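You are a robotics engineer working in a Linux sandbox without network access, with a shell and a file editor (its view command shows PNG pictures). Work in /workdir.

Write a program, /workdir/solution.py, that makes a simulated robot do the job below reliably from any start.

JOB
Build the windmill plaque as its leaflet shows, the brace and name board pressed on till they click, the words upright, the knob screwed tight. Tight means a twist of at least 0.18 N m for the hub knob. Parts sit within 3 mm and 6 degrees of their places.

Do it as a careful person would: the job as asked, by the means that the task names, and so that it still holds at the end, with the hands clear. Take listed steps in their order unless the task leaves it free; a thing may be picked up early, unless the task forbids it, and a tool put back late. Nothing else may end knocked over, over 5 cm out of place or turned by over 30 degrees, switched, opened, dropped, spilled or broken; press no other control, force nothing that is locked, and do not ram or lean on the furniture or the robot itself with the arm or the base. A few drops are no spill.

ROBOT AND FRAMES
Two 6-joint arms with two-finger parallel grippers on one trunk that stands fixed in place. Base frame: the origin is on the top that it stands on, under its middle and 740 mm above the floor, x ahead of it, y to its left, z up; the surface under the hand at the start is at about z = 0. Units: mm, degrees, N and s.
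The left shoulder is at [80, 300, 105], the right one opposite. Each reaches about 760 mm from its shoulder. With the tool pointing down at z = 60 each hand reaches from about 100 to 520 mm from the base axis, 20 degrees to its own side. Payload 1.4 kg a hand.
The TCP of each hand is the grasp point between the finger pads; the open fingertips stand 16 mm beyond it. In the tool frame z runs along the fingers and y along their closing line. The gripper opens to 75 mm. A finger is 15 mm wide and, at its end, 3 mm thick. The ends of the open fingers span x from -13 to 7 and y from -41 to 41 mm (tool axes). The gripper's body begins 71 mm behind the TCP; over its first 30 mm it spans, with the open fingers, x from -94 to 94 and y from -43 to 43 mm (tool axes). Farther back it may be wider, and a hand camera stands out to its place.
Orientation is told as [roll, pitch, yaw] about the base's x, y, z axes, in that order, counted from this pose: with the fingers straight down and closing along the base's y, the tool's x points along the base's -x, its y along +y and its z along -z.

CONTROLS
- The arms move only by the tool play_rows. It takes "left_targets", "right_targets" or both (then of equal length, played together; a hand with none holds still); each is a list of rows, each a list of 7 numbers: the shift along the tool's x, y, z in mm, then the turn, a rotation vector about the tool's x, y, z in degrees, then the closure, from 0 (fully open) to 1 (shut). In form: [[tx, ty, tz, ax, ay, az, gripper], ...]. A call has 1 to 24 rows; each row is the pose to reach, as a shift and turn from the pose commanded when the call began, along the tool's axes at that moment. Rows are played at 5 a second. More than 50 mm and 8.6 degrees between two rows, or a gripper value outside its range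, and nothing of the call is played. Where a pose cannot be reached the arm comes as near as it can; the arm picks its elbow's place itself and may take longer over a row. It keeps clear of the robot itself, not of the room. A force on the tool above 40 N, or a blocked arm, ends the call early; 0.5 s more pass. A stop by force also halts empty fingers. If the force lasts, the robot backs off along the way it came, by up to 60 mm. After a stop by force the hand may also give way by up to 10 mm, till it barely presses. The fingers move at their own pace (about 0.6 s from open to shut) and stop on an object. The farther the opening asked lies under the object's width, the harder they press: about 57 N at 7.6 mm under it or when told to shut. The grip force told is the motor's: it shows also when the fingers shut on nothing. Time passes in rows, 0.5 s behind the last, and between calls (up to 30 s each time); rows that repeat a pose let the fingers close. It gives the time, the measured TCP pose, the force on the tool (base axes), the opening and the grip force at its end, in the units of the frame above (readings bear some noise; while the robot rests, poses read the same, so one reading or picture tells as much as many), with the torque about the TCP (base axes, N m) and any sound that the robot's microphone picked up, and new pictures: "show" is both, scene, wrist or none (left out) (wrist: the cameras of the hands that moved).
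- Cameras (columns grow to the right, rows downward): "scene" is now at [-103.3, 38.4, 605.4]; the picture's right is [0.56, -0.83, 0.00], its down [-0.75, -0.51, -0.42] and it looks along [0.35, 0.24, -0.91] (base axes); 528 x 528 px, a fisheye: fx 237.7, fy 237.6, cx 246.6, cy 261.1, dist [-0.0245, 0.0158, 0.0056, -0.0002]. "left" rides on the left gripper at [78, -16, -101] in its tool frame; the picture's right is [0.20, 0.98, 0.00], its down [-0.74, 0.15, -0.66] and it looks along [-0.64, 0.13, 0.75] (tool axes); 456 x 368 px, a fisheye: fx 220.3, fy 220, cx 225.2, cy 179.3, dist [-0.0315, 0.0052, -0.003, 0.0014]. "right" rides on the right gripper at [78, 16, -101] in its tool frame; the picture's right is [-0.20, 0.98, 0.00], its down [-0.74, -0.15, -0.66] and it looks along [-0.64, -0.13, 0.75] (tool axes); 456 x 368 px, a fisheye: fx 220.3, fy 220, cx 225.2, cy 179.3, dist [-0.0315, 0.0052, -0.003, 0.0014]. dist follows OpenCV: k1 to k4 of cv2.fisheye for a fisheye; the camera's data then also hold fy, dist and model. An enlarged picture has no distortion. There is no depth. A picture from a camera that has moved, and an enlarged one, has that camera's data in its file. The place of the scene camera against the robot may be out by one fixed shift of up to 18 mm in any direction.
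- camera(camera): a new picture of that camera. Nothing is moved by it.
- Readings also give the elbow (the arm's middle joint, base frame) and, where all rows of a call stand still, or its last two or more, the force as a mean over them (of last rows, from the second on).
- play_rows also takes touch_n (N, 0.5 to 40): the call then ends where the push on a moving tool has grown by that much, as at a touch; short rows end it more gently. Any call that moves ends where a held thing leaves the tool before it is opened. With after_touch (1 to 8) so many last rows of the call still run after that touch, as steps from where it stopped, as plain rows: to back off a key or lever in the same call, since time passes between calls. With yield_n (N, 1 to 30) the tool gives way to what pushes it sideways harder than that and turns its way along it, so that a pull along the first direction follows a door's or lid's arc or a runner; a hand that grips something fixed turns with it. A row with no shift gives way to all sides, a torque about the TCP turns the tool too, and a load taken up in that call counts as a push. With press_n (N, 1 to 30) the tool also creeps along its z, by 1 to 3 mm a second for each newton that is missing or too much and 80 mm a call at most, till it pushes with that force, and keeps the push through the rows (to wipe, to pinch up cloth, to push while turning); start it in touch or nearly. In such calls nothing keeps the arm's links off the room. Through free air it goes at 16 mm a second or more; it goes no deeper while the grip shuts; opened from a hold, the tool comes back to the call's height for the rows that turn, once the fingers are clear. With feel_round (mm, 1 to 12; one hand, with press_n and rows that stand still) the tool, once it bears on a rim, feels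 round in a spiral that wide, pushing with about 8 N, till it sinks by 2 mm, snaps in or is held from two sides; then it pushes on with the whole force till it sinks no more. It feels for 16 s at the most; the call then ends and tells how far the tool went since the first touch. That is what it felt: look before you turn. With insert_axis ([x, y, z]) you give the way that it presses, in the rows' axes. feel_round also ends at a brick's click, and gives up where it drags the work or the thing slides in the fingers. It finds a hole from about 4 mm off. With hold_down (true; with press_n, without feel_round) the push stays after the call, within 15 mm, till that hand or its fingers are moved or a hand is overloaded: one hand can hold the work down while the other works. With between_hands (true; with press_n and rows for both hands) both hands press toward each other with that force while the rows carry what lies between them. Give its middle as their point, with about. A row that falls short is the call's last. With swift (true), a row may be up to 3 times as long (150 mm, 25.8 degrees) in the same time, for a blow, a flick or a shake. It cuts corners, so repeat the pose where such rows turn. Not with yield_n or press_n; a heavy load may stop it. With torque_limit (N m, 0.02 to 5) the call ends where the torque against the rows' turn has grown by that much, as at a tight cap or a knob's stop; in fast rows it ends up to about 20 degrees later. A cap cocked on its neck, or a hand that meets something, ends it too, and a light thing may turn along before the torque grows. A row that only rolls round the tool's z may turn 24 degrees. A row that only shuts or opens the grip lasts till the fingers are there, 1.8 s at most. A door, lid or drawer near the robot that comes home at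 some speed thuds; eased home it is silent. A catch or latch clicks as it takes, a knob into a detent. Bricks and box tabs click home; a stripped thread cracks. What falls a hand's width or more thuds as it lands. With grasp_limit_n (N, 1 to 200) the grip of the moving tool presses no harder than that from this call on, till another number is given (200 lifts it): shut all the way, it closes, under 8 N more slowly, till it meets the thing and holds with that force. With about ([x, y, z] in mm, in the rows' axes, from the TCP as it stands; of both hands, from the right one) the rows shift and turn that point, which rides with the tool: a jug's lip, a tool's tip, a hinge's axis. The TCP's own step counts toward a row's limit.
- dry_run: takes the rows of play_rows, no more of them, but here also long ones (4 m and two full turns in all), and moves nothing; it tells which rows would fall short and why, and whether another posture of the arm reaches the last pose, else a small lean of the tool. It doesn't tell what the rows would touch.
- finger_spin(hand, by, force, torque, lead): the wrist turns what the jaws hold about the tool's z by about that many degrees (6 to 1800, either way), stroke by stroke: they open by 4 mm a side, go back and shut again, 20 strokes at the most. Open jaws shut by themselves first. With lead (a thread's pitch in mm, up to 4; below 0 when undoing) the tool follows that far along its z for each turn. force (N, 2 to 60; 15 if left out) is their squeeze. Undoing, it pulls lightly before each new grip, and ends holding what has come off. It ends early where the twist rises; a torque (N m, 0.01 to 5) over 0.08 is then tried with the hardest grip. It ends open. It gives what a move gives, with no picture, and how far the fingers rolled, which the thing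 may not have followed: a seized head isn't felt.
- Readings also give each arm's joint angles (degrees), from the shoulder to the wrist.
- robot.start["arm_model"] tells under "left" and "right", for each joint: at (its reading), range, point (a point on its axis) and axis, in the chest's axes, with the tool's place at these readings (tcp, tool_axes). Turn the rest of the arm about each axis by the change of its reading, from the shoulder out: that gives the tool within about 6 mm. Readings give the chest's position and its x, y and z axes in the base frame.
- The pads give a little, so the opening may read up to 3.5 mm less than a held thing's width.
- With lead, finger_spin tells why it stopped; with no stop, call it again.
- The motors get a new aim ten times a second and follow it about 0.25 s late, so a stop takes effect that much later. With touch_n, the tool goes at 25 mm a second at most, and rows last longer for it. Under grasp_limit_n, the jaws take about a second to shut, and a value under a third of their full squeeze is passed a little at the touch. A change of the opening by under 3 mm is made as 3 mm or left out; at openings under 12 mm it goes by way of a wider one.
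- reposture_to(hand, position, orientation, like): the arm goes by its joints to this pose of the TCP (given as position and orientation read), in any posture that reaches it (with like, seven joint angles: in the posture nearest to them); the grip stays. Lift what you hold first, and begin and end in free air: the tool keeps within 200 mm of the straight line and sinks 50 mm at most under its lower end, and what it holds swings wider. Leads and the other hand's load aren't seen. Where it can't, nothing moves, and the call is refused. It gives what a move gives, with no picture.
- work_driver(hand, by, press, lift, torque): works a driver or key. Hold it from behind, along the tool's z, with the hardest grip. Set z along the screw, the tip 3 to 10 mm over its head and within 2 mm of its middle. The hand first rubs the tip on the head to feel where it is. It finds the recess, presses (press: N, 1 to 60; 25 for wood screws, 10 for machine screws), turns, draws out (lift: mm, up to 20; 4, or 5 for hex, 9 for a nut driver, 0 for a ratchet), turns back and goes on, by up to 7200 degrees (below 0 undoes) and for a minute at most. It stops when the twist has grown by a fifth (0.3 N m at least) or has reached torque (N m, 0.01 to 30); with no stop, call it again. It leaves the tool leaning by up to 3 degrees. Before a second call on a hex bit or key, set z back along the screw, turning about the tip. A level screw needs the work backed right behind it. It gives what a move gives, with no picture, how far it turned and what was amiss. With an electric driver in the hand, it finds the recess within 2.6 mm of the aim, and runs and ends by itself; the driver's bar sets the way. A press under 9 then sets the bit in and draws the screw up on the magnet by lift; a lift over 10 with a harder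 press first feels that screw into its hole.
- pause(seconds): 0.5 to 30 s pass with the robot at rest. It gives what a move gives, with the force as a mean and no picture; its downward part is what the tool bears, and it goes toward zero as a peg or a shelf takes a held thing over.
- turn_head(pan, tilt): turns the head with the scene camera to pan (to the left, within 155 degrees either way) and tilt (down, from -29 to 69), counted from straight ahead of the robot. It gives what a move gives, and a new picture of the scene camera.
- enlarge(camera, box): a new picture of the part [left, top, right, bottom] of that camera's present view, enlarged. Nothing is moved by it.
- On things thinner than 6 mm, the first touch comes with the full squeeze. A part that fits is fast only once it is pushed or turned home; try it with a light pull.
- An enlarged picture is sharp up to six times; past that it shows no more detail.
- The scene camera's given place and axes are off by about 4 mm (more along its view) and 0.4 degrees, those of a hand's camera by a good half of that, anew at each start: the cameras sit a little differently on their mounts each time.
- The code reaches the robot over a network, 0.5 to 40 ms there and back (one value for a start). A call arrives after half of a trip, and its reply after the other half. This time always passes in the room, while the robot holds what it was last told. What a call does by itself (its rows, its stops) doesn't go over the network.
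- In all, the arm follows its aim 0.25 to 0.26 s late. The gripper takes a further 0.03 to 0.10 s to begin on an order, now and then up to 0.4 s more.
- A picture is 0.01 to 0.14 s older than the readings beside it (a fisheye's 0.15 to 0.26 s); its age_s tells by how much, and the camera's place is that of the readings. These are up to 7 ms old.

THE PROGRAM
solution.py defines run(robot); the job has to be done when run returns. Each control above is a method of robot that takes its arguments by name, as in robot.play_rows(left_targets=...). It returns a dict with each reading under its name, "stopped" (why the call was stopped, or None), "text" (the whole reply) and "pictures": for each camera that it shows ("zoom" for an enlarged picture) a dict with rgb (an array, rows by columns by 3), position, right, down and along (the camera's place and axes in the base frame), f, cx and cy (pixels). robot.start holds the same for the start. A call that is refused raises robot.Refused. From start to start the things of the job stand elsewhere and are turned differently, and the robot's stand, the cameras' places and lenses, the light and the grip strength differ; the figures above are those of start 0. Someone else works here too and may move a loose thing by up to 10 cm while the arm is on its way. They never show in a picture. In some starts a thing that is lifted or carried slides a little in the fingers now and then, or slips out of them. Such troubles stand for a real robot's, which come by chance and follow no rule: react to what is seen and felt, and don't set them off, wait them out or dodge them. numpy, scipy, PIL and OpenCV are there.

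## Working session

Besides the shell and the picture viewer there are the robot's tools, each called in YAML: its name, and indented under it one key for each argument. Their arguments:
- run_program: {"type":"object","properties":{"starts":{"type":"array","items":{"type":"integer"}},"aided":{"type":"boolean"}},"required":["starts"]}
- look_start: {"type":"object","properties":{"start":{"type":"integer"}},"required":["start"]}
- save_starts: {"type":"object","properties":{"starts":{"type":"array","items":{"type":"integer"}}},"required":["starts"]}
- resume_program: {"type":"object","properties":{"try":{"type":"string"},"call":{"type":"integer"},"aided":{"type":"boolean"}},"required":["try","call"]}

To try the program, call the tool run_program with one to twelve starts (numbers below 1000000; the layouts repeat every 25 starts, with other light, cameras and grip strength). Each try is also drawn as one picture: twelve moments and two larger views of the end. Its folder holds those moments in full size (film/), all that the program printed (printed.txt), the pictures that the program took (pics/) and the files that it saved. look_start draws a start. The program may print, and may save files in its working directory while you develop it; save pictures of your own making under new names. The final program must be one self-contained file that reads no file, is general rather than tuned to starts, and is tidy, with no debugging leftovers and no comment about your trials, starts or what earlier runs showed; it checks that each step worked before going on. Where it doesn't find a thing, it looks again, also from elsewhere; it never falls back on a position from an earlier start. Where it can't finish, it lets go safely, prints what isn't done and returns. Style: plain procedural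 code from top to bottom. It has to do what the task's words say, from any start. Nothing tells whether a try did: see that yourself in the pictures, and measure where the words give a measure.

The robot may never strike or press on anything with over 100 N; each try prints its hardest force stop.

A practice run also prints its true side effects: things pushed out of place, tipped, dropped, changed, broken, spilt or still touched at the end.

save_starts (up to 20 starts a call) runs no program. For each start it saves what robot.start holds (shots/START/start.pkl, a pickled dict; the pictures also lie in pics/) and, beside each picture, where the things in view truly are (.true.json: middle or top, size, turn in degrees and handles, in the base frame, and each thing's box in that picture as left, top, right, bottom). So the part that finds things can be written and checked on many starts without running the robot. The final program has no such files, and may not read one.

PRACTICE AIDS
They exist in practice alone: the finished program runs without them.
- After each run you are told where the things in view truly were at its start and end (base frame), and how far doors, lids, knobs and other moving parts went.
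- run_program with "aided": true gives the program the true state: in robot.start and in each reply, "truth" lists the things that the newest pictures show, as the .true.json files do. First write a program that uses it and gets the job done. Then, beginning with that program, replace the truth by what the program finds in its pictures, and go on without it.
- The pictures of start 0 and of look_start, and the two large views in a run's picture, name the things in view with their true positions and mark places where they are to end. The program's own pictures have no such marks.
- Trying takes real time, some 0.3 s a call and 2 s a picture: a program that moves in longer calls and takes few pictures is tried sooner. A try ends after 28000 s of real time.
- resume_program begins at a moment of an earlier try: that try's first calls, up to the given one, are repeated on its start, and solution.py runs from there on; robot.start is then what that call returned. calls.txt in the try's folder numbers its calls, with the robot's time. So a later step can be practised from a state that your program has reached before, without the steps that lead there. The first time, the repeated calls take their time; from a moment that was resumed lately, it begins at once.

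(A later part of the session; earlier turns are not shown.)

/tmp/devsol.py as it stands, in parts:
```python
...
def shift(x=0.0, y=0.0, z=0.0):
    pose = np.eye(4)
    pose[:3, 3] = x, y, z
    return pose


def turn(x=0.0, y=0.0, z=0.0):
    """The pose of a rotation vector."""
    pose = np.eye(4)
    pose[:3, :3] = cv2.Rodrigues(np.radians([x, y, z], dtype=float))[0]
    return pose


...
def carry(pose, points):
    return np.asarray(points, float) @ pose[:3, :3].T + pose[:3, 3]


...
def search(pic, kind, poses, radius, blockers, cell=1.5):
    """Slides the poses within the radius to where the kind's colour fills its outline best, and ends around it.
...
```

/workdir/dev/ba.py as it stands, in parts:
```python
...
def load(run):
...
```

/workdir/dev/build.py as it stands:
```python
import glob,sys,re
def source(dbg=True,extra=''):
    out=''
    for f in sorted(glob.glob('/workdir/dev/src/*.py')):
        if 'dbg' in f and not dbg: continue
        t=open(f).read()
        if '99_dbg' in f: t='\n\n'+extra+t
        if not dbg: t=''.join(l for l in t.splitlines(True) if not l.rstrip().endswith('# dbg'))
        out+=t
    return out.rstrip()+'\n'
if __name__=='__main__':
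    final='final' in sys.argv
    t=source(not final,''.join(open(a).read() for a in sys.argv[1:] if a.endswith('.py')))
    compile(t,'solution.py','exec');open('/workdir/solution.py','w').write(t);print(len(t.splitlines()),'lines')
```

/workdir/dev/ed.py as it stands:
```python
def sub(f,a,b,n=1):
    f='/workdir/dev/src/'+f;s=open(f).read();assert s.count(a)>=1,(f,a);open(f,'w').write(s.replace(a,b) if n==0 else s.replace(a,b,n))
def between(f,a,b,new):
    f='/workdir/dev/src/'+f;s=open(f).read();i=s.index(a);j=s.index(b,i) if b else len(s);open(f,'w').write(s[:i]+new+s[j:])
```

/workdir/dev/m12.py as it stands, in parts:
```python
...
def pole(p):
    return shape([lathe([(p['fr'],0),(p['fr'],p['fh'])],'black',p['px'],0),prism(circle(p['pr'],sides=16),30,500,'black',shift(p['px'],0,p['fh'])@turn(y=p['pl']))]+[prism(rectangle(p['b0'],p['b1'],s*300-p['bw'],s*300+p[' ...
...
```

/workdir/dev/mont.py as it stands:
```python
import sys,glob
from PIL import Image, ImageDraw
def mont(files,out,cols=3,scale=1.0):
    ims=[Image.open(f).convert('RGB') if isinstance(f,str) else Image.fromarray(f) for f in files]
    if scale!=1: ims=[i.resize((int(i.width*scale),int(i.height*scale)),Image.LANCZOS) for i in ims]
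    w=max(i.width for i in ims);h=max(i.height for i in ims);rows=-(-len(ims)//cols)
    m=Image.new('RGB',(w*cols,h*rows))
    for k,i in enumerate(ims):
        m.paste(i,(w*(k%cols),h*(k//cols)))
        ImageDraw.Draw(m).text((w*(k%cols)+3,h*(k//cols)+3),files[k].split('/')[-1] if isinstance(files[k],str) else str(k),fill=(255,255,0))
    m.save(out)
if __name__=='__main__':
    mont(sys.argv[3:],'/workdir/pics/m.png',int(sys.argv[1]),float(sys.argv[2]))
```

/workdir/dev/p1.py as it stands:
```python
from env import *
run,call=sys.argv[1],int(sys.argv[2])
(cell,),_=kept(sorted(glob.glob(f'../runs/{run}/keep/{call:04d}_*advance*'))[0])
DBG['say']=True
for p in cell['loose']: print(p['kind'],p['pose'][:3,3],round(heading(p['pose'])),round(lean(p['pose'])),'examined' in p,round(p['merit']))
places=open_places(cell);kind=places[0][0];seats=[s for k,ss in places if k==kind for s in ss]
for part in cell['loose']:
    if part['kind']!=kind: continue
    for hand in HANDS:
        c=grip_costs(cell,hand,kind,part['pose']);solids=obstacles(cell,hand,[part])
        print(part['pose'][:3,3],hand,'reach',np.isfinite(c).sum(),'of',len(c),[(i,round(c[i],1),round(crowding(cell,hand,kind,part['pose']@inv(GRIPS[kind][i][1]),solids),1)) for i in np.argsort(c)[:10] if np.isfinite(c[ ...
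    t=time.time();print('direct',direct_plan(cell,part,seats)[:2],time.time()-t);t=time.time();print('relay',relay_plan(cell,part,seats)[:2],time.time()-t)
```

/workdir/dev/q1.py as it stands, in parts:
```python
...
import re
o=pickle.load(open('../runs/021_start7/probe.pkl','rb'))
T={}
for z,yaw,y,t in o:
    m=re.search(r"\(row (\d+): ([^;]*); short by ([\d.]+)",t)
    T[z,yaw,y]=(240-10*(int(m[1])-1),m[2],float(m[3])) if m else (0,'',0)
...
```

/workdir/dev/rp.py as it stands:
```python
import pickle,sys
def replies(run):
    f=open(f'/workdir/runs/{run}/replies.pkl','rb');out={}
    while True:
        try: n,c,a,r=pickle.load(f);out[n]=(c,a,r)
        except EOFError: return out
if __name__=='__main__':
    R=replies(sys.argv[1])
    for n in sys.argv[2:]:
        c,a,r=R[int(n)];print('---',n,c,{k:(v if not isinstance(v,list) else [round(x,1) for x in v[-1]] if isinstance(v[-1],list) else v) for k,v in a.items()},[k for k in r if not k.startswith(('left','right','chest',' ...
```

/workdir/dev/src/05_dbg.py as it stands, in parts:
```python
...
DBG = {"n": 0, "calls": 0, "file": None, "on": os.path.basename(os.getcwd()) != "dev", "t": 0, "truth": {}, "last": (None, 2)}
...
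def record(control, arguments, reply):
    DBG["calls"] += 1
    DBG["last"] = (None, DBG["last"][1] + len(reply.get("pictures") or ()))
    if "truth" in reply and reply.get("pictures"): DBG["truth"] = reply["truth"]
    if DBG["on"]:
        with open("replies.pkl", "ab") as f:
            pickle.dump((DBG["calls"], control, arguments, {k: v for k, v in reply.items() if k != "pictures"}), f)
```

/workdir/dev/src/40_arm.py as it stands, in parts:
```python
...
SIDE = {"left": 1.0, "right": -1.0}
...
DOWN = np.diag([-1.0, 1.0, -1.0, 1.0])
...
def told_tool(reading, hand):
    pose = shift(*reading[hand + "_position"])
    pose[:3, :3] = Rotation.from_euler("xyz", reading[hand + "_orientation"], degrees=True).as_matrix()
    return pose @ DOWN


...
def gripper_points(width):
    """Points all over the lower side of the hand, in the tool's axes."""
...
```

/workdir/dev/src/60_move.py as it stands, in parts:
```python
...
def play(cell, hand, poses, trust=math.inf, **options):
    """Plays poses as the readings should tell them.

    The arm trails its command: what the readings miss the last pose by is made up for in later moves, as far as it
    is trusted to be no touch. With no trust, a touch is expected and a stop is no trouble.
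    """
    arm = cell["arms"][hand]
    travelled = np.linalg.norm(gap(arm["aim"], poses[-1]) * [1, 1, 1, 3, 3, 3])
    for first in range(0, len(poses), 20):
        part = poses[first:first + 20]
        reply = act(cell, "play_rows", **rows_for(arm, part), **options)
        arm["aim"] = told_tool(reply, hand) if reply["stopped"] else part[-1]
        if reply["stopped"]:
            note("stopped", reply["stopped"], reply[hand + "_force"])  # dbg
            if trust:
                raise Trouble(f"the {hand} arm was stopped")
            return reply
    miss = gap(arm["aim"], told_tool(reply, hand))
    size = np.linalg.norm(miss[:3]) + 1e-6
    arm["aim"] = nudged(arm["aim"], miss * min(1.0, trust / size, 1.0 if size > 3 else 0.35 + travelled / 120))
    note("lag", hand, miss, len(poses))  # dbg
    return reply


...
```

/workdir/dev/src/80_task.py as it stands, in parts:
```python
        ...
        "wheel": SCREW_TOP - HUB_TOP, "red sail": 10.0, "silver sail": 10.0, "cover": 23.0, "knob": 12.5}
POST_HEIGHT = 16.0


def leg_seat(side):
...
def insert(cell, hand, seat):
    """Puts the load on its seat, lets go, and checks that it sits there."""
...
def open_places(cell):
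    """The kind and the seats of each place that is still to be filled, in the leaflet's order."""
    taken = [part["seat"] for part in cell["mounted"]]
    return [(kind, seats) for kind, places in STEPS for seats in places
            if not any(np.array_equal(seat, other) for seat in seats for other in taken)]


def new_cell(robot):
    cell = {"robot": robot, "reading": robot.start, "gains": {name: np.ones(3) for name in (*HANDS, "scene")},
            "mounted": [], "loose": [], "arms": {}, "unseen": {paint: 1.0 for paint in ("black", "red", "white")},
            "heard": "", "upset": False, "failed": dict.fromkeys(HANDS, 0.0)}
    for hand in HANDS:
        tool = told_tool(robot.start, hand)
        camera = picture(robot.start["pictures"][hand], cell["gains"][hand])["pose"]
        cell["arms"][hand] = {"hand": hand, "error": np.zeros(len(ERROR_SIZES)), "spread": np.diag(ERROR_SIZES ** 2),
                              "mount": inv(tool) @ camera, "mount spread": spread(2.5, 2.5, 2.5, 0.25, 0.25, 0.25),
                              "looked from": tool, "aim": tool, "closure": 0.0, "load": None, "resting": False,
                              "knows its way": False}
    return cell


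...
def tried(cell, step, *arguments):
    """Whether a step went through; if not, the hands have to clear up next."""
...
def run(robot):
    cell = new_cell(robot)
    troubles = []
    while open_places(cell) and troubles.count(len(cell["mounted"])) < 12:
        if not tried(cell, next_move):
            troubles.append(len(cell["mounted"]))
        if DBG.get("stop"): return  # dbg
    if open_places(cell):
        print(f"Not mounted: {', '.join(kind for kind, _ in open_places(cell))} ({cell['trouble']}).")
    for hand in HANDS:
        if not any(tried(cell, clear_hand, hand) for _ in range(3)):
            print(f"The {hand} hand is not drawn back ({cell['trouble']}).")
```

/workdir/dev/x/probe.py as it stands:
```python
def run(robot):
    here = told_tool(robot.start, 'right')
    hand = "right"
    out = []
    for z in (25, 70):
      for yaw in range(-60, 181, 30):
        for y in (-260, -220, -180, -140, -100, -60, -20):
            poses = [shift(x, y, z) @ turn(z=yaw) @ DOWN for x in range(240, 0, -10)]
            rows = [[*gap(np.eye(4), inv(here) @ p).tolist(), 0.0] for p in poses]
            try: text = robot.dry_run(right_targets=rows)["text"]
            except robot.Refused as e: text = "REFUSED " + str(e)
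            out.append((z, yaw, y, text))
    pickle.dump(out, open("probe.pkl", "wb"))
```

run_program:
  starts: [1,2,5,7]

```text
start 1: the program did not end by itself; ended at 12299 s after 38791 calls; force stops 0; side effects: none; picture: runs/022_start1/film.png
truly, at the start (base frame, mm): pallet plaque middle [340.0, -20.0, 52.0], turned -90.0 degrees; tower leg middle [430.0, 181.0, 15.0], turned -1.0 degrees; tower leg middle [430.0, 135.0, 15.0], turned 1.0 degrees; slotted wheel middle [477.0, 385.0, 17.0], turned 150.0 degrees; red windmill sail middle [201.0, -196.0, 19.0], turned 1.0 degrees; silver windmill sail middle [479.0, -220.0, 19.0], turned -85.0 degrees; red windmill sail middle [221.0, -350.0, 19.0], turned -87.0 degrees; silver windmill sail middle [307.0, -220.0, 19.0], turned -89.0 degrees; red windmill sail middle [307.0, -350.0, 19.0], turned -91.0 degrees; silver windmill sail middle [258.0, -444.0, 19.0], turned 179.0 degrees; red windmill sail middle [393.0, -220.0, 19.0], turned -95.0 degrees; silver windmill sail middle [409.0, -366.0, 19.0], turned 3.0 degrees; white hub cover middle [216.0, 358.0, 15.0], turned -103.0 degrees; tower brace middle [305.0, 175.0, 15.0], turned -86.0 degrees; red name board middle [290.0, 320.0, 15.0], turned -93.0 degrees; hub knob middle [167.0, 156.0, 20.0], turned -110.0 degrees
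truly, at the end (base frame, mm): pallet plaque middle [340.0, -20.0, 52.0], turned -90.0 degrees; tower leg middle [272.0, 12.0, 31.0], turned -15.0 degrees; tower leg middle [272.0, -52.0, 31.0], turned 15.0 degrees; slotted wheel middle [380.0, -20.0, 63.0], turned 90.0 degrees; red windmill sail middle [381.0, -79.0, 69.0], turned -88.0 degrees; silver windmill sail middle [338.0, 21.0, 70.0], turned 135.0 degrees; red windmill sail middle [439.0, -20.0, 69.0], turned 0.0 degrees; silver windmill sail middle [422.0, -61.0, 69.0], turned -43.0 degrees; red windmill sail middle [379.0, 39.0, 70.0], turned 92.0 degrees; silver windmill sail middle [337.0, -62.0, 69.0], turned -136.0 degrees; red windmill sail middle [320.0, -20.0, 70.0], turned 180.0 degrees; silver windmill sail middle [422.0, 21.0, 70.0], turned 44.0 degrees; white hub cover middle [379.0, -20.0, 78.0], turned -104.0 degrees; tower brace middle [262.0, -20.0, 43.0], turned -90.0 degrees; red name board middle [214.0, -20.0, 43.0], turned -90.0 degrees; hub knob middle [228.0, 132.0, 24.0], turned -113.0 degrees

start 2: the program ran to its end; ended at 1764 s after 1606 calls; force stops 0; side effects: none; picture: runs/022_start2/film.png
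truly, at the start (base frame, mm): pallet plaque middle [340.0, -119.0, 52.0], turned -89.0 degrees; tower leg middle [428.0, 82.0, 15.0], turned 0.0 degrees; tower leg middle [428.0, 36.0, 15.0], turned 2.0 degrees; slotted wheel middle [465.0, 263.0, 17.0], turned -105.0 degrees; red windmill sail middle [206.0, -328.0, 19.0], turned 159.0 degrees; silver windmill sail middle [481.0, -318.0, 19.0], turned -84.0 degrees; red windmill sail middle [193.0, -448.0, 19.0], turned 86.0 degrees; silver windmill sail middle [309.0, -320.0, 19.0], turned -88.0 degrees; red windmill sail middle [320.0, -521.0, 19.0], turned 73.0 degrees; silver windmill sail middle [412.0, -430.0, 19.0], turned 82.0 degrees; red windmill sail middle [395.0, -319.0, 19.0], turned -94.0 degrees; silver windmill sail middle [517.0, -469.0, 19.0], turned 42.0 degrees; white hub cover middle [217.0, 284.0, 15.0], turned -45.0 degrees; tower brace middle [303.0, 75.0, 15.0], turned -85.0 degrees; red name board middle [204.0, 203.0, 15.0], turned -9.0 degrees; hub knob middle [220.0, 144.0, 24.0], turned 10.0 degrees
truly, at the end (base frame, mm): pallet plaque middle [340.0, -119.0, 52.0], turned -89.0 degrees; tower leg middle [272.0, -89.0, 31.0], turned -14.0 degrees; tower leg middle [272.0, -152.0, 31.0], turned 15.0 degrees; slotted wheel middle [380.0, -119.0, 63.0], turned -178.0 degrees; red windmill sail middle [320.0, -119.0, 70.0], turned 180.0 degrees; silver windmill sail middle [336.0, -78.0, 70.0], turned 137.0 degrees; red windmill sail middle [439.0, -118.0, 69.0], turned 0.0 degrees; silver windmill sail middle [309.0, -320.0, 19.0], turned -88.0 degrees; red windmill sail middle [378.0, -59.0, 69.0], turned 92.0 degrees; silver windmill sail middle [423.0, -159.0, 69.0], turned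 -43.0 degrees; red windmill sail middle [382.0, -178.0, 70.0], turned -88.0 degrees; silver windmill sail middle [421.0, -76.0, 69.0], turned 45.0 degrees; white hub cover middle [217.0, 284.0, 15.0], turned -45.0 degrees; tower brace middle [262.0, -120.0, 43.0], turned -89.0 degrees; red name board middle [214.0, -121.0, 43.0], turned -89.0 degrees; hub knob middle [220.0, 144.0, 24.0], turned 10.0 degrees
Not mounted: silver sail, cover, knob (no silver sail is to be found).

start 5: the program ran to its end; ended at 593 s after 755 calls; force stops 0; side effects: none; picture: runs/022_start5/film.png
truly, at the start (base frame, mm): pallet plaque middle [340.0, -120.0, 52.0], turned -90.0 degrees; tower leg middle [430.0, 81.0, 15.0], turned -1.0 degrees; tower leg middle [430.0, 35.0, 15.0], turned 1.0 degrees; slotted wheel middle [421.0, 287.0, 17.0], turned -102.0 degrees; red windmill sail middle [184.0, -332.0, 19.0], turned -94.0 degrees; silver windmill sail middle [479.0, -320.0, 19.0], turned -85.0 degrees; red windmill sail middle [169.0, -468.0, 16.0], turned -123.0 degrees; silver windmill sail middle [307.0, -320.0, 19.0], turned -89.0 degrees; red windmill sail middle [287.0, -465.0, 19.0], turned -143.0 degrees; silver windmill sail middle [393.0, -450.0, 19.0], turned -93.0 degrees; red windmill sail middle [393.0, -320.0, 19.0], turned -95.0 degrees; silver windmill sail middle [512.0, -544.0, 19.0], turned -105.0 degrees; white hub cover middle [199.0, 96.0, 15.0], turned -138.0 degrees; tower brace middle [305.0, 75.0, 15.0], turned -86.0 degrees; red name board middle [290.0, 220.0, 15.0], turned -93.0 degrees; hub knob middle [218.0, 211.0, 24.0], turned -86.0 degrees
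truly, at the end (base frame, mm): pallet plaque middle [340.0, -120.0, 52.0], turned -90.0 degrees; tower leg middle [273.0, -151.0, 31.0], turned 15.0 degrees; tower leg middle [271.0, -89.0, 31.0], turned -15.0 degrees; slotted wheel middle [380.0, -120.0, 63.0], turned -180.0 degrees; red windmill sail middle [184.0, -332.0, 19.0], turned -94.0 degrees; silver windmill sail middle [479.0, -320.0, 19.0], turned -85.0 degrees; red windmill sail middle [169.0, -468.0, 16.0], turned -123.0 degrees; silver windmill sail middle [307.0, -320.0, 19.0], turned -89.0 degrees; red windmill sail middle [287.0, -465.0, 19.0], turned -143.0 degrees; silver windmill sail middle [393.0, -450.0, 19.0], turned -93.0 degrees; red windmill sail middle [439.0, -120.0, 69.0], turned 0.0 degrees; silver windmill sail middle [512.0, -544.0, 19.0], turned -105.0 degrees; white hub cover middle [199.0, 96.0, 15.0], turned -138.0 degrees; tower brace middle [262.0, -120.0, 43.0], turned -90.0 degrees; red name board middle [214.0, -120.0, 43.0], turned -90.0 degrees; hub knob middle [218.0, 211.0, 24.0], turned -86.0 degrees
Not mounted: red sail, red sail, red sail, silver sail, silver sail, silver sail, silver sail, cover, knob (the right arm does not get there).

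start 7: the program ran to its end; ended at 751 s after 900 calls; force stops 0; side effects: none; picture: runs/022_start7/film.png
truly, at the start (base frame, mm): pallet plaque middle [340.0, -20.0, 52.0], turned -90.0 degrees; tower leg middle [430.0, 181.0, 15.0], turned -1.0 degrees; tower leg middle [430.0, 135.0, 15.0], turned 1.0 degrees; slotted wheel middle [509.0, 337.0, 17.0], turned 97.0 degrees; red windmill sail middle [162.0, -197.0, 16.0], turned -37.0 degrees; silver windmill sail middle [479.0, -220.0, 19.0], turned -85.0 degrees; red windmill sail middle [182.0, -346.0, 19.0], turned -93.0 degrees; silver windmill sail middle [307.0, -220.0, 19.0], turned -89.0 degrees; red windmill sail middle [307.0, -350.0, 19.0], turned -91.0 degrees; silver windmill sail middle [393.0, -350.0, 19.0], turned -93.0 degrees; red windmill sail middle [393.0, -220.0, 19.0], turned -95.0 degrees; silver windmill sail middle [513.0, -372.0, 19.0], turned 65.0 degrees; white hub cover middle [60.0, 114.0, 6.0], turned 3.0 degrees; tower brace middle [305.0, 175.0, 15.0], turned -86.0 degrees; red name board middle [245.0, 353.0, 15.0], turned 173.0 degrees; hub knob middle [133.0, 127.0, 15.0], turned 55.0 degrees
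truly, at the end (base frame, mm): pallet plaque middle [341.0, -17.0, 52.0], turned -91.0 degrees; tower leg middle [273.0, 15.0, 31.0], turned -16.0 degrees; tower leg middle [272.0, -48.0, 31.0], turned 14.0 degrees; slotted wheel middle [381.0, -18.0, 63.0], turned 90.0 degrees; red windmill sail middle [440.0, -18.0, 70.0], turned 0.0 degrees; silver windmill sail middle [479.0, -220.0, 19.0], turned -85.0 degrees; red windmill sail middle [182.0, -346.0, 19.0], turned -93.0 degrees; silver windmill sail middle [307.0, -220.0, 19.0], turned -89.0 degrees; red windmill sail middle [381.0, 42.0, 69.0], turned 89.0 degrees; silver windmill sail middle [393.0, -350.0, 19.0], turned -93.0 degrees; red windmill sail middle [321.0, -17.0, 70.0], turned 178.0 degrees; silver windmill sail middle [513.0, -372.0, 19.0], turned 65.0 degrees; white hub cover middle [60.0, 114.0, 6.0], turned 3.0 degrees; tower brace middle [263.0, -16.0, 43.0], turned -91.0 degrees; red name board middle [215.0, -16.0, 43.0], turned -91.0 degrees; hub knob middle [133.0, 127.0, 15.0], turned 55.0 degrees
Not mounted: red sail, silver sail, silver sail, silver sail, silver sail, cover, knob (the right arm does not get there).
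```

```bash
. /workdir/dev/rc; du -sh ../runs/022*; df -h /workdir | tail -1; ./lg 022_start1 600 1100 'TROUBLE|plan|verify|hunt' | cut -c1-140 | head -50; tail -5 ../runs/022_start1/log.txt | cut -c1-200
```

```text
1.2G	../runs/022_start1
203M	../runs/022_start2
51M	../runs/022_start5
62M	../runs/022_start7
/dev/vda        252G  4.4G   77G   6% /
[602] plan silver sail [5.5] [296.41 -233.51 9.04] right direct
[648] verify silver sail 267 0.81 [-1.72 -0.04 -1.01 -0.67 0.23 0.08]
[654] plan cover [7.4] [211.1 346.65 8.99] left direct
[665] plan cover [1.7] [210.87 345.58 9.02] left direct
[709] verify cover 164 0.92 [-0.2 -0.27 0.36 0. -0.41 0.01]
[733] plan knob [inf, 19.1] [162.58 142.39 2.63] left relay
[760] plan knob [inf, 13.1] [167.12 143. 4.1 ] left relay
[804] plan knob [inf, 39.2] [220. 120. 9.] left relay
[833] plan knob [inf, 33.2] [220.5 121.45 8.98] left relay
[877] plan knob [inf, 39.2] [220. 120. 9.] left relay
[906] plan knob [inf, 33.2] [219.44 120.82 8.98] left relay
[950] plan knob [inf, 39.2] [220. 120. 9.] left relay
[979] plan knob [inf, 33.2] [221.02 119.91 8.98] left relay
[1023] plan knob [inf, 39.2] [220. 120. 9.] left relay
[1052] plan knob [inf, 33.2] [219.18 120.73 8.98] left relay
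[1096] plan knob [inf, 39.2] [220. 120. 9.] left relay
[38787] dry right [220.   116.67  32.98] right hand would fall short: row 1 (row 1: joint 4 at its end (1 is at the shoulder); short by 27.0 mm and 6.0 degrees; no clear posture reaches the l
[38787] plan knob [inf, np.float64(33.2)] [220.13 119.28   8.98] left relay
[38787] route left 1 18.00 15.00
[38788] lag left [-0.24 -0.04  1.4  -0.06 -0.    0.25] 3
[38789] lag left [-0.01  0.1   1.27 -0.05 -0.    0.25] 3
```

```bash
. /workdir/dev/rc; cat > /tmp/e.py <<'E'
import sys; sys.path.insert(0,'/workdir/dev')
from ed import *
sub('05_dbg.py','''    DBG["calls"] += 1
''','''    DBG["calls"] += 1
    if time.time() - DBG["t"] > 3000: raise RuntimeError("wall clock")
''')
sub('05_dbg.py','"t": 0,','"t": time.time(),')
between('80_task.py','    troubles = []\n','    if open_places(cell):\n        print','''    moves = []
    while open_places(cell) and moves.count(len(cell["mounted"])) < MOVES_PER_PART:
        moves.append(len(cell["mounted"]))
        tried(cell, next_move)
        if DBG.get("stop"): return  # dbg
''')
sub('80_task.py','POST_HEIGHT = 16.0\n','POST_HEIGHT = 16.0\nMOVES_PER_PART = 30\n')
sub('80_task.py','"heard": "", "upset": False,','"heard": "", "upset": False, "trouble": "no way was found",')
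E
python3 /tmp/e.py; cd ../runs/022_start1; python3 - <<'E'
import glob,os
for f in glob.glob('keep/*'):
    if int(os.path.basename(f).split('_')[0])>1000: os.remove(f)
E
head -c 3000000 replies.pkl > r2; mv r2 replies.pkl; head -3000 log.txt > l2; mv l2 log.txt; cd ../../dev; ./lg 022_start1 760 804 'dry|plan' | cut -c1-200 | head; python3 p1.py 022_start1 $(ls ../runs/022_start1/keep | grep advance | cut -c1-4 | awk '$1>770' | head -1) 2>&1 | tail -5 | cut -c1-300; echo; ./lg 022_start5 330 480 'TROUBLE|plan|examined|dry|lag' | cut -c1-220 | head -50
```

```text
[760] dry right [220. 116.67 32.98] right hand would fall short: row 1 (row 1: joint 4 at its end (1 is at the shoulder); short by 27.0 mm and 6.0 degrees; no clear posture reaches the l
[760] plan knob [inf, 13.1] [167.12 143. 4.1 ] left relay
[779] dry left [220. 120. 32.] every row is in reach
[780] dry left [220. 120. 32.] every row is in reach
[781] dry left [220. 120. 32.] every row is in reach
[782] dry left [220. 120. 32.] every row is in reach
[783] dry left [220. 120. 32.] every row is in reach
[784] dry left [220. 120. 32.] every row is in reach
[785] dry left [220. 120. 32.] every row is in reach
[786] dry left [220. 120. 32.] every row is in reach
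           ~~~^^^^^^^^^^^^^^^^^^^^^^^^^^^^^^^^^^^^^^^^^^^^^^^^^^^^^^^^^^^^^^^^^^^
  File "/tmp/devsol.py", line 857, in act
    reply = getattr(cell["robot"], control)(**arguments)
                    ~~~~^^^^^^^^^
KeyError: 'robot'

[330] lag left [-0.14 0.74 0.53 0.15 0.25 -0.14] 3
[332] examined wheel [420.14 275.96 9.14] 78.59 0.02 1101 0.84 [0.24 0.26 -0.11 -0.13 0.1 -0.03]
[333] lag left [0.03 0.59 0.38 -0.33 -0.15 0.02] 3
[334] lag left [-0.13 0.35 -1.4 -0.26 0.04 -0.02] 5
[335] lag left [1.95 -0.21 1.68 0.05 0. 0.36] 18
[338] lag left [-1.15 -0.17 -1.85 0.15 -0.16 -0.19] 4
[339] lag left [-0.15 -0.07 -0.45 -0.03 -0.24 -0.18] 2
[342] lag left [-0.49 0.73 -1.87 0.32 0.22 0.1 ] 2
[343] lag left [-0.29 0.43 -0.27 -0.23 -0.02 -0.3 ] 2
[344] lag left [0.11 0.1 -1.86 0.05 0.1 -0.3 ] 3
[345] lag left [-0.18 0.57 -1.35 0.11 0.22 -0.24] 4
[346] lag left [-0.18 0.09 -1.05 0.05 0.1 -0.3 ] 3
[349] lag left [-0.17 0.35 -1.05 0.04 0.12 -0.29] 2
[350] lag left [0.46 -0.02 1.96 0.01 -0.07 0.48] 20
[351] lag left [-0.04 0.21 0.66 0.01 -0.07 0.38] 20
[352] lag left [0.02 -0.04 1.55 0.11 -0.05 -0.01] 4
[353] lag left [0.12 0.62 0.02 0.36 0.16 0.05] 3
[354] lag left [0.32 0.39 -0.02 0.36 0.16 0.05] 3
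[355] lag left [0.02 0.15 2.95 0.08 0.04 -0.05] 3
[358] lag left [-0.5 -0.6 1. 0.04 -0.08 0.04] 2
[359] lag left [-0.5 -1.2 1.5 -0.06 -0.12 -0.06] 3
[360] lag left [0.17 -1.74 0.72 -0.15 -0.16 0.04] 4
[361] lag left [-0.31 0.72 0.67 -0.21 -0.28 0.18] 3
[363] plan red sail [2.0] [393.24 -331.34 8.99] right direct
[365] lag left [0.67 0.62 1.8 0.07 0.12 -0.1 ] 24
[366] lag right [-1.52 -0.67 0.75 -0.05 -0.22 -0.06] 15
[368] examined red sail [393.3 -331.66 8.97] -94.87 0.02 262 0.77 [-0.1 0.16 0.05 -0.04 -0.03 0.01]
[368] plan red sail [inf, -4.1] [393.3 -331.66 8.97] right direct
[369] lag right [1.59 0.71 -0.21 0.16 0.1 -0.19] 3
[370] lag right [0.47 0.04 0.56 0.16 0.1 -0.19] 3
[372] examined red sail [393.3 -331.61 8.93] -94.97 0.06 298 0.84 [-0.04 0.19 0.03 -0.06 -0.01 0.01]
[373] lag right [0.7 -0.48 -0.61 -0.17 0.19 0.09] 3
[374] lag right [-0.47 -0.26 -0.41 -0.17 0.19 0.09] 3
[376] examined red sail [393.37 -331.83 8.91] -94.92 0.05 197 0.79 [-0.01 0.23 0.11 -0.06 -0. 0.01]
[377] lag right [-0.25 -0.04 -0.12 -0.1 -0. 0.05] 3
[378] lag right [0.29 0.14 -1.45 -0.21 0.14 0.19] 5
[379] lag right [1.51 0.23 2.06 0.32 -0.42 -0.47] 18
[382] lag right [-2.03 -1.31 -0.27 -0.21 0.48 0.16] 4
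[385] lag right [-1. -0.34 0.32 -0.19 0.31 0.12] 2
[386] lag right [-1. -0.34 0.22 -0.19 0.31 0.12] 2
[387] lag right [1. -0.14 -1.28 -0.01 -0.2 0.03] 2
[388] lag right [-0.3 0.16 -0.58 -0.01 -0.2 0.13] 2
[389] lag right [-0.47 -0.24 -0.52 -0.16 0.26 0.41] 20
[390] lag right [0.64 0.16 0.48 -0.18 -0.03 0.21] 20
[391] lag right [0.84 0.18 -0.48 -0.2 0.01 0.02] 4
[392] lag right [-0.23 0.19 -1.58 -0.29 0.21 0.11] 3
[393] lag right [0.19 -0.11 1.22 -0.2 0.11 0.12] 3
[396] lag right [-0.1 -0.1 0.4 0. 0. 0. ] 2
[397] lag right [0.4 -0.4 0.8 0. 0. -0.1] 3
[398] lag right [0.51 0.39 -0.22 0.09 -0.2 0.01] 4
```

```bash
. /workdir/dev/rc; ./lg 022_start5 400 520 'TROUBLE|plan|examined|dry' | cut -c1-250 | awk '/dry/{n++; if(n>9)next} {print}' | head -40; python3 - <<'E'
from rp import *
for run in ('022_start5','022_start7'):
    R=replies(run);k=0
    for n,(c,a,r) in R.items():
        if c=='play_rows' and 'out of reach' in r['text']:
            h='left' if 'left_targets' in a else 'right';k+=1
            if k%6==1: print(run,n,h,r[h+'_position'],r[h+'_orientation'],[l for l in r['text'].splitlines() if 'out of' in l][0][52:])
E
```

```text
[401] plan red sail [inf, inf] [171.41 -350.55 -0.01] None relay
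[402] dry right [171.41 -350.55 149.99] right hand would fall short: row 1, 2, 3, 4, 5 (row 1: joint 4 at its end (1 is at the shoulder); short by 67.0 mm and 3.0 degrees; another posture of
[405] examined red sail [184.38 -344.3 9.03] -94.49 0.02 212 0.87 [-0.13 -0.05 -0.68 0.01 -0.08 -0.01]
[406] dry right [181.52 -463.97 27. ] every row is in reach
[407] dry right [186.25 -320.47 27.03] right hand would fall short: row 5 (row 5: the arm would meet the robot's body; short by 50.0 mm and 0.0 degrees; no clear posture reaches the last po
[408] dry right [186.51 -317.19 27.61] right hand would fall short: row 1, 5 (row 1: joint 4 at its end (1 is at the shoulder); short by 4.0 mm and 2.0 degrees; no clear posture reaches the
[409] dry right [185.41 -331.23 27.03] right hand would fall short: row 5 (row 5: the arm would meet the robot's body; short by 52.0 mm and 0.0 degrees; no clear posture reaches the last po
[409] plan red sail [1.6, 2.5, -1.0] [184.38 -344.3 9.03] right direct
[413] examined red sail [184.22 -345.08 9.04] -94.26 0.04 254 0.82 [-0.36 -0.32 -0.08 0.11 -0.14 0. ]
[417] TROUBLE the right arm does not get there
[420] dry right [181.52 -463.97 27. ] every row is in reach
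[421] dry right [186. -321.23 27.02] right hand would fall short: row 1 (row 1: joint 4 at its end (1 is at the shoulder); short by 18.0 mm and 2.0 degrees; another posture of the arm rea
[421] plan red sail [5.6, 6.5, -0.1] [184.22 -345.08 9.04] right direct
[425] examined red sail [184.14 -344.22 8.99] -94.21 0.01 276 0.85 [0.03 0.07 0. -0.02 0.01 0. ]
[429] TROUBLE the right arm does not get there
[432] dry right [181.52 -463.97 27. ] every row is in reach
[433] dry right [185.89 -320.39 26.99] right hand would fall short: row 1 (row 1: joint 4 at its end (1 is at the shoulder); short by 17.0 mm and 0.0 degrees; another posture of the arm rea
[433] plan red sail [9.6, 10.5, 3.9] [184.14 -344.22 8.99] right direct
[437] examined red sail [184.24 -344.15 8.98] -94.23 0.01 273 0.84 [0.05 0.07 0.07 -0.01 0.02 -0. ]
[441] TROUBLE the right arm does not get there
[445] plan red sail [13.6, 14.5, 7.9] [184.24 -344.15 8.98] right direct
[449] examined red sail [184.21 -344.14 8.98] -94.21 0.02 274 0.81 [0.06 0.1 0.06 -0.03 0.02 -0. ]
[453] TROUBLE the right arm does not get there
[457] plan red sail [17.6, 18.5, 11.9] [184.21 -344.14 8.98] right direct
[461] examined red sail [184.16 -344.2 8.99] -94.30 0.01 269 0.79 [0.01 0.04 0.05 -0.01 0.01 0. ]
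[465] TROUBLE the right arm does not get there
[498] plan red sail [21.6, 22.5, 15.9, 37.4, 38.3, 31.8] [184.16 -344.2 8.99] right direct
[502] examined red sail [184.22 -344.12 8.97] -94.18 0.02 272 0.80 [0.07 0.1 0.08 -0.02 0.02 -0. ]
[506] TROUBLE the right arm does not get there
022_start5 42 right [418.8, 73.8, 94.4] [12.3, -11.9, -2.3] m can: row 1 (row 1: joint 4 at its end (1 is at the shoulder); short by 10.0 mm and 2.0 degrees)
022_start5 63 left [403.7, 80.0, 126.7] [-2.3, -1.0, 3.5]  can: row 5 (row 5: joint 4 at its end (1 is at the shoulder); short by 10.0 mm and 0.0 degrees)
022_start5 232 right [292.1, 93.4, 83.6] [-2.2, -5.4, 92.0] m can: row 2 (row 2: joint 4 at its end (1 is at the shoulder); short by 6.0 mm and 2.0 degrees)
022_start5 438 right [185.3, -319.6, 78.4] [4.6, -2.0, -96.4] m can: row 1 (row 1: the arm would meet the robot's body; short by 6.0 mm and 0.0 degrees)
022_start5 503 right [184.7, -319.8, 80.1] [4.5, -1.9, -96.4] m can: row 1 (row 1: the arm would meet the robot's body; short by 7.0 mm and 0.0 degrees)
022_start5 626 right [184.5, -318.7, 79.8] [4.1, -1.8, -96.4] m can: row 1 (row 1: the arm would meet the robot's body; short by 7.0 mm and 0.0 degrees)
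022_start5 749 right [185.5, -317.8, 78.9] [4.1, -1.4, -96.3] m can: row 1 (row 1: the arm would meet the robot's body; short by 7.0 mm and 0.0 degrees)
022_start7 394 right [115.2, -201.1, 100.6] [-6.2, -3.0, 83.8] m can: row 11 (row 11: the arm would meet the robot's body; short by 2.0 mm and 5.0 degrees)
022_start7 406 right [137.4, -198.0, 145.4] [-4.1, 2.6, 160.6] m can: row 17 (row 17: joint 4 at its end (1 is at the shoulder); short by 4.0 mm and 5.0 degrees)
022_start7 436 right [127.2, -173.8, 68.4] [-7.3, 2.5, 140.6] m can: row 1 (row 1: the arm would meet the robot's body; short by 6.0 mm and 0.0 degrees)
022_start7 507 left [144.0, -173.8, 164.7] [-1.5, -26.3, -32.8]  can: row 4 (row 4: the arm would meet the other arm; short by 10.0 mm and 1.0 degrees)
022_start7 640 right [182.4, -327.0, 73.3] [-2.5, -3.0, 84.8] m can: row 1 (row 1: the arm would meet the robot's body; short by 7.0 mm and 0.0 degrees)
022_start7 667 right [181.1, -329.1, 141.9] [-2.4, -3.0, 84.7] m can: row 8 (row 8: joint 4 at its end (1 is at the shoulder); short by 5.0 mm and 0.0 degrees)
022_start7 746 right [182.5, -328.1, 73.0] [-2.2, -3.0, 84.8] m can: row 1 (row 1: the arm would meet the robot's body; short by 5.0 mm and 0.0 degrees)
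022_start7 804 right [180.6, -327.6, 72.3] [-2.0, -2.7, 84.9] m can: row 1 (row 1: the arm would meet the robot's body; short by 4.0 mm and 0.0 degrees)
022_start7 865 right [180.2, -326.7, 72.6] [-2.3, -2.6, 84.7] m can: row 1 (row 1: the arm would meet the robot's body; short by 8.0 mm and 0.0 degrees)
```

```bash
. /workdir/dev/rc; cat > q2.py <<'E'
from env import *
import re
from scipy.optimize import differential_evolution
from rp import replies
o=pickle.load(open('../runs/021_start7/probe.pkl','rb'))
B=[]  # boundary poses (right hand)
for z,yaw,y,t in o:
    m=re.search(r"\(row (\d+): ([^;]*); short by ([\d.]+)",t)
    if m and 'body' in m[2] and int(m[1])>1:
        x=240-10*(int(m[1])-1)+min(float(m[3]),10)
        B.append(('right',shift(x,y,z)@turn(z=yaw)@DOWN,75.,(z,yaw,y,round(x))))
for d in sorted(glob.glob('/workdir/runs/0[12][0-9]_*')):
    if '022_start1' in d: continue
    try: R=replies(d.split('/')[-1])
    except Exception: continue
    last=None
    for n,(c,a,r) in R.items():
        if c=='play_rows' and "robot's body" in r['text']:
            h='left' if 'left_targets' in a else 'right';p=told_tool(r,h)
            if len(a[h+'_targets'])<7 and (last is None or np.linalg.norm(p[:3,3]-last)>8): B.append((h,p,r[h+'_width'],(d[-8:],n,*np.round(p[:3,3]))));last=p[:3,3]
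pickle.dump(B,open('bound.pkl','wb'))
for h,p,w,tag in B:
    s=SIDE[h];pts=np.vstack([gripper_points(w)]);cam=np.array([[78,-16*s,-101.]])
    P=carry(p,pts);C=carry(p,cam)[0];W=carry(p,[-44,0,-166])
    own=np.hypot(P[:,0]-60,P[:,1]-300*s);pole=np.hypot(P[:,0]-8,P[:,1])
    low=P[:,2]<150
    print(tag,'own',round(own[low].min()),'z',round(P[low][own[low].argmin(),2]),'cam',round(np.hypot(C[0]-60,C[1]-300*s)),round(C[2]),'| pole',round(pole.min()),'z',round(P[pole.argmin(),2]),'fing',round(pole[P[:,2]<60].min(initial=999)),'cam',round(np.hypot(C[0]-8,C[1])))
E
python3 q2.py | sed 's/np.float64//g' | awk 'NR%2==1 || NR>84' | cut -c1-120
```

```text
(25, -60, -260, 185) own 70 z 77 cam 153 126 | pole 220 z 96 fing 309 cam 239
(25, -60, -180, 145) own 73 z 77 cam 205 126 | pole 131 z 96 fing 219 cam 153
(25, -30, -260, 160) own 42 z 96 cam 101 126 | pole 198 z 96 fing 275 cam 227
(25, -30, -180, 137) own 81 z 77 cam 174 126 | pole 118 z 96 fing 201 cam 145
(25, -30, -60, 90) own 167 z 77 cam 294 126 | pole 8 z 96 fing 99 cam 24
(25, 0, -260, 178) own 24 z 96 cam 69 126 | pole 230 z 96 fing 266 cam 261
(25, 0, -180, 114) own 76 z 77 cam 138 126 | pole 138 z 96 fing 164 cam 166
(25, 0, -100, 20) own 139 z 77 cam 246 126 | pole 39 z 77 fing 50 cam 107
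(25, 0, -20, 108) own 223 z 77 cam 298 126 | pole 8 z 96 fing 96 cam 22
(25, 30, -220, 200) own 69 z 96 cam 85 126 | pole 231 z 77 fing 241 cam 271
(25, 30, -140, 57) own 97 z 96 cam 156 126 | pole 84 z 77 fing 95 cam 167
(25, 30, -60, 80) own 161 z 96 cam 222 126 | pole 38 z 77 fing 46 cam 85
(25, 60, -260, 180) own 41 z 96 cam 70 126 | pole 234 z 77 fing 250 cam 341
(25, 60, -180, 170) own 65 z 96 cam 83 126 | pole 170 z 77 fing 184 cam 263
(25, 60, -100, 56) own 98 z 96 cam 152 126 | pole 32 z 77 fing 48 cam 160
(25, 60, -20, 100) own 180 z 96 cam 221 126 | pole 36 z 77 fing 45 cam 89
(25, 90, -220, 159) own 57 z 96 cam 83 126 | pole 166 z 96 fing 209 cam 327
(25, 90, -140, 97) own 66 z 96 cam 85 126 | pole 65 z 96 fing 110 cam 230
(25, 90, -60, 98) own 146 z 96 cam 163 126 | pole 30 z 77 fing 46 cam 157
(25, 120, -260, 190) own 72 z 77 cam 159 126 | pole 223 z 96 fing 280 cam 394
(25, 120, -180, 146) own 92 z 77 cam 120 126 | pole 132 z 96 fing 188 cam 303
(25, 120, -100, 80) own 102 z 96 cam 132 126 | pole 29 z 96 fing 90 cam 201
(25, 120, -20, 125) own 192 z 96 cam 223 126 | pole 38 z 77 fing 56 cam 171
(25, 150, -180, 160) own 93 z 77 cam 173 126 | pole 133 z 96 fing 187 cam 315
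(25, 150, -100, 90) own 144 z 77 cam 172 126 | pole 27 z 96 fing 84 cam 208
(25, 150, -20, 138) own 230 z 77 cam 266 126 | pole 29 z 96 fing 86 cam 203
(70, -60, -220, 157) own 63 z 122 cam 171 171 | pole 171 z 141 fing 261 cam 190
(70, -30, -260, 160) own 42 z 141 cam 101 171 | pole 198 z 141 fing 279 cam 227
(70, -30, -180, 129) own 77 z 122 cam 173 171 | pole 114 z 141 fing 198 cam 141
(70, -30, -20, 44) own 201 z 141 cam 341 171 | pole 15 z 141 fing 52 cam 40
(70, 0, -220, 130) own 37 z 141 cam 96 171 | pole 179 z 141 fing 214 cam 209
(70, 0, -60, 38) own 179 z 122 cam 275 171 | pole 18 z 141 fing 32 cam 65
(70, 30, -260, 196) own 45 z 141 cam 62 171 | pole 259 z 122 fing 279 cam 307
(70, 30, -180, 90) own 47 z 141 cam 105 171 | pole 136 z 122 fing 156 cam 205
(70, 30, -20, 58) own 205 z 141 cam 266 171 | pole 10 z 141 fing 29 cam 52
(70, 60, -220, 168) own 31 z 141 cam 59 171 | pole 196 z 122 fing 230 cam 299
(70, 60, -100, 28) own 106 z 141 cam 164 171 | pole 25 z 141 fing 70 cam 163
(70, 60, -20, 80) own 177 z 141 cam 223 171 | pole 17 z 122 fing 34 cam 82
(70, 90, -220, 146) own 44 z 141 cam 70 171 | pole 158 z 141 fing 229 cam 322
(70, 90, -140, 16) own 66 z 141 cam 102 171 | pole 47 z 141 fing 131 cam 218
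(70, 90, -60, 77) own 146 z 141 cam 162 171 | pole 11 z 122 fing 56 cam 148
(70, 120, -260, 178) own 61 z 122 cam 147 171 | pole 216 z 141 fing 299 cam 388
(70, 120, -180, 130) own 78 z 141 cam 105 171 | pole 123 z 141 fing 206 cam 295
(70, 120, -140, 27) own 62 z 141 cam 85 171 | pole 38 z 141 fing 119 cam 220
(70, 120, -100, 36) own 98 z 141 cam 124 171 | pole 13 z 141 fing 89 cam 183
(70, 120, -60, 107) own 148 z 141 cam 180 171 | pole 15 z 141 fing 91 cam 184
(70, 120, -20, 100) own 184 z 141 cam 215 171 | pole 14 z 122 fing 59 cam 151
(70, 150, -220, 176) own 66 z 122 cam 178 171 | pole 174 z 141 fing 252 cam 355
(70, 150, -180, 130) own 78 z 122 cam 146 171 | pole 114 z 141 fing 191 cam 295
(70, 150, -100, 64) own 132 z 141 cam 160 171 | pole 16 z 141 fing 88 cam 192
(70, 150, -60, 79) own 175 z 141 cam 203 171 | pole 3 z 141 fing 82 cam 173
(70, 150, -20, 110) own 225 z 141 cam 252 171 | pole 10 z 141 fing 87 cam 177
('2_start1', 625, (152.0), (149.0), (62.0)) own 92 z 143 cam 122 167 | pole 93 z 146 fing 189 cam 267
('9_start7', 272, (129.0), (-182.0), (74.0)) own 70 z 118 cam 118 176 | pole 115 z 194 fing 221 cam 297
('2_start5', 411, (191.0), (-304.0), (74.0)) own 64 z 123 cam 176 158 | pole 232 z 167 fing 330 cam 290
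('2_start5', 423, (185.0), (-321.0), (78.0)) own 62 z 124 cam 154 177 | pole 256 z 190 fing 342 cam 309
('2_start7', 397, (115.0), (-201.0), (100.0)) own 96 z 148 cam 27 195 | pole 124 z 220 fing 999 cam 290
('2_start7', 410, (130.0), (-174.0), (60.0)) own 78 z 104 cam 123 162 | pole 109 z 179 fing 189 cam 291
('2_start7', 436, (127.0), (-174.0), (68.0)) own 77 z 112 cam 120 170 | pole 108 z 189 fing 195 cam 290
('2_start7', 451, (129.0), (-170.0), (57.0)) own 80 z 101 cam 122 159 | pole 106 z 178 fing 186 cam 287
('2_start7', 495, (138.0), (-180.0), (47.0)) own 378 z 129 cam 439 112 | pole 88 z 129 fing 207 cam 141
('2_start7', 626, (179.0), (-329.0), (89.0)) own 56 z 138 cam 140 185 | pole 268 z 210 fing 999 cam 432
('2_start7', 637, (183.0), (-328.0), (74.0)) own 61 z 124 cam 144 170 | pole 270 z 147 fing 343 cam 434
```

```bash
. /workdir/dev/rc; python3 - <<'E'
from rp import *
R=replies('022_start5')
for n in list(range(407,410))+list(range(410,424)):
    c,a,r=R[n]
    if c=='play_rows' and 'right_targets' in a: print(n,len(a['right_targets']),[round(x,1) for x in a['right_targets'][-1]],r['right_position'],r['right_orientation'],r['right_width'],[l[52:] for l in r['text'].splitlines() if 'out of' in l])
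    if c=='dry_run': print(n,[[round(x) for x in w[:6]] for w in a['right_targets']],round(a['right_targets'][0][6],2),r['text'],[k for k in r if k!='text'])
E
```

```text
407 [[-1, 10, -20, 0, 0, 18], [1, 19, 10, 0, 0, 35], [2, 25, 40, 0, 0, 53], [3, 29, 70, 0, -1, 70], [11, 27, 123, 0, -1, 70]] 0.0 right hand would fall short: row 5 (row 5: the arm would meet the robot's body; short by 50.0 mm and 0.0 degrees; no clear posture reaches the last pose from here; it does with the tool turned by [2.0, 15.0, 0.0] degrees about the base axes) ['stopped', 'right hand would fall short']
408 [[2, 14, -21, 2, -1, 18], [5, 26, 8, 4, -3, 35], [6, 35, 39, 5, -6, 53], [5, 38, 68, 5, -10, 70], [13, 36, 121, 5, -10, 70]] 0.0 right hand would fall short: row 1, 5 (row 1: joint 4 at its end (1 is at the shoulder); short by 4.0 mm and 2.0 degrees; no clear posture reaches the last pose from here; it does with the tool turned by [2.0, 15.0, -3.0] degrees about the base axes) ['stopped', 'right hand would fall short']
409 [[1, 3, -20, -1, 0, -27], [3, 8, 10, -2, -1, -55], [4, 17, 40, -2, -1, -82], [7, 30, 70, -3, -3, -109], [15, 28, 123, -3, -3, -109]] 0.0 right hand would fall short: row 5 (row 5: the arm would meet the robot's body; short by 52.0 mm and 0.0 degrees; no clear posture reaches the last pose from here; it does with the tool turned by [-9.0, 12.0, -1.0] degrees about the base axes) ['stopped', 'right hand would fall short']
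410 16 [7.4, 44.2, 68.4, 5.3, -9.6, 70.3, 0.0] [190.7, -302.2, 82.2] [6.0, -11.7, -98.1] 75.1 []
411 3 [1.9, -3.2, 26.0, 0.3, -0.1, -0.2, 0.0] [190.9, -303.7, 73.6] [6.0, -11.7, -98.1] 75.1 ["m can: row 1 (row 1: the arm would meet the robot's body; short by 5.0 mm and 0.0 degrees)"]
414 5 [0.3, -4.6, 26.7, 0.5, -0.3, -0.5, 0.7] [190.8, -303.7, 73.7] [6.0, -11.7, -98.1] 23.8 ["m can: row 1 (row 1: the arm would meet the robot's body; short by 7.0 mm and 0.0 degrees)"]
415 2 [0.0, -0.1, 0.8, 0.0, -0.0, -0.0, 0.7] [190.6, -303.6, 72.8] [5.9, -11.7, -98.1] 23.8 []
416 2 [0.0, -0.1, 0.8, 0.0, -0.0, -0.0, 0.7] [191.2, -304.6, 72.3] [6.0, -11.8, -98.2] 23.8 []
417 2 [0.0, -0.1, 0.8, 0.0, -0.0, -0.0, 0.7] [190.8, -304.4, 71.5] [5.9, -11.8, -98.2] 23.8 []
418 3 [0.0, 0.0, 0.0, 0.0, 0.0, 0.0, 0.5] [190.8, -304.4, 71.5] [5.9, -11.8, -98.2] 33.9 []
419 9 [-11.5, 9.0, -74.4, -0.4, 0.2, 0.6, 0.5] [193.1, -301.1, 147.5] [6.3, -11.4, -98.5] 33.9 []
420 [[-35, 28, -13, 3, 5, 7], [-74, 36, 26, 4, 10, 14], [-118, 22, 64, 1, 14, 22], [-157, -12, 100, -4, 15, 30], [-147, -21, 152, -4, 15, 30]] 0.55 every row is in reach ['stopped', 'every row is in reach']
421 [[-9, 6, -18, 1, 2, 0], [-9, 3, 12, 2, 5, -1], [-8, -3, 41, 2, 7, -1], [-6, -13, 69, 1, 10, -1], [4, -22, 121, 1, 10, -1]] 0.55 right hand would fall short: row 1 (row 1: joint 4 at its end (1 is at the shoulder); short by 18.0 mm and 2.0 degrees; another posture of the arm reaches the last pose) ['stopped', 'right hand would fall short']
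422 5 [-6.2, -12.2, 69.4, 1.5, 9.6, -1.0, 0.0] [184.7, -320.5, 79.4] [4.8, -2.1, -96.5] 74.5 []
423 3 [1.3, -1.3, 24.5, 0.2, 0.2, 0.1, 0.0] [185.3, -320.9, 77.7] [4.8, -2.1, -96.5] 74.5 ["m can: row 1 (row 1: the arm would meet the robot's body; short by 11.0 mm and 0.0 degrees)"]
```

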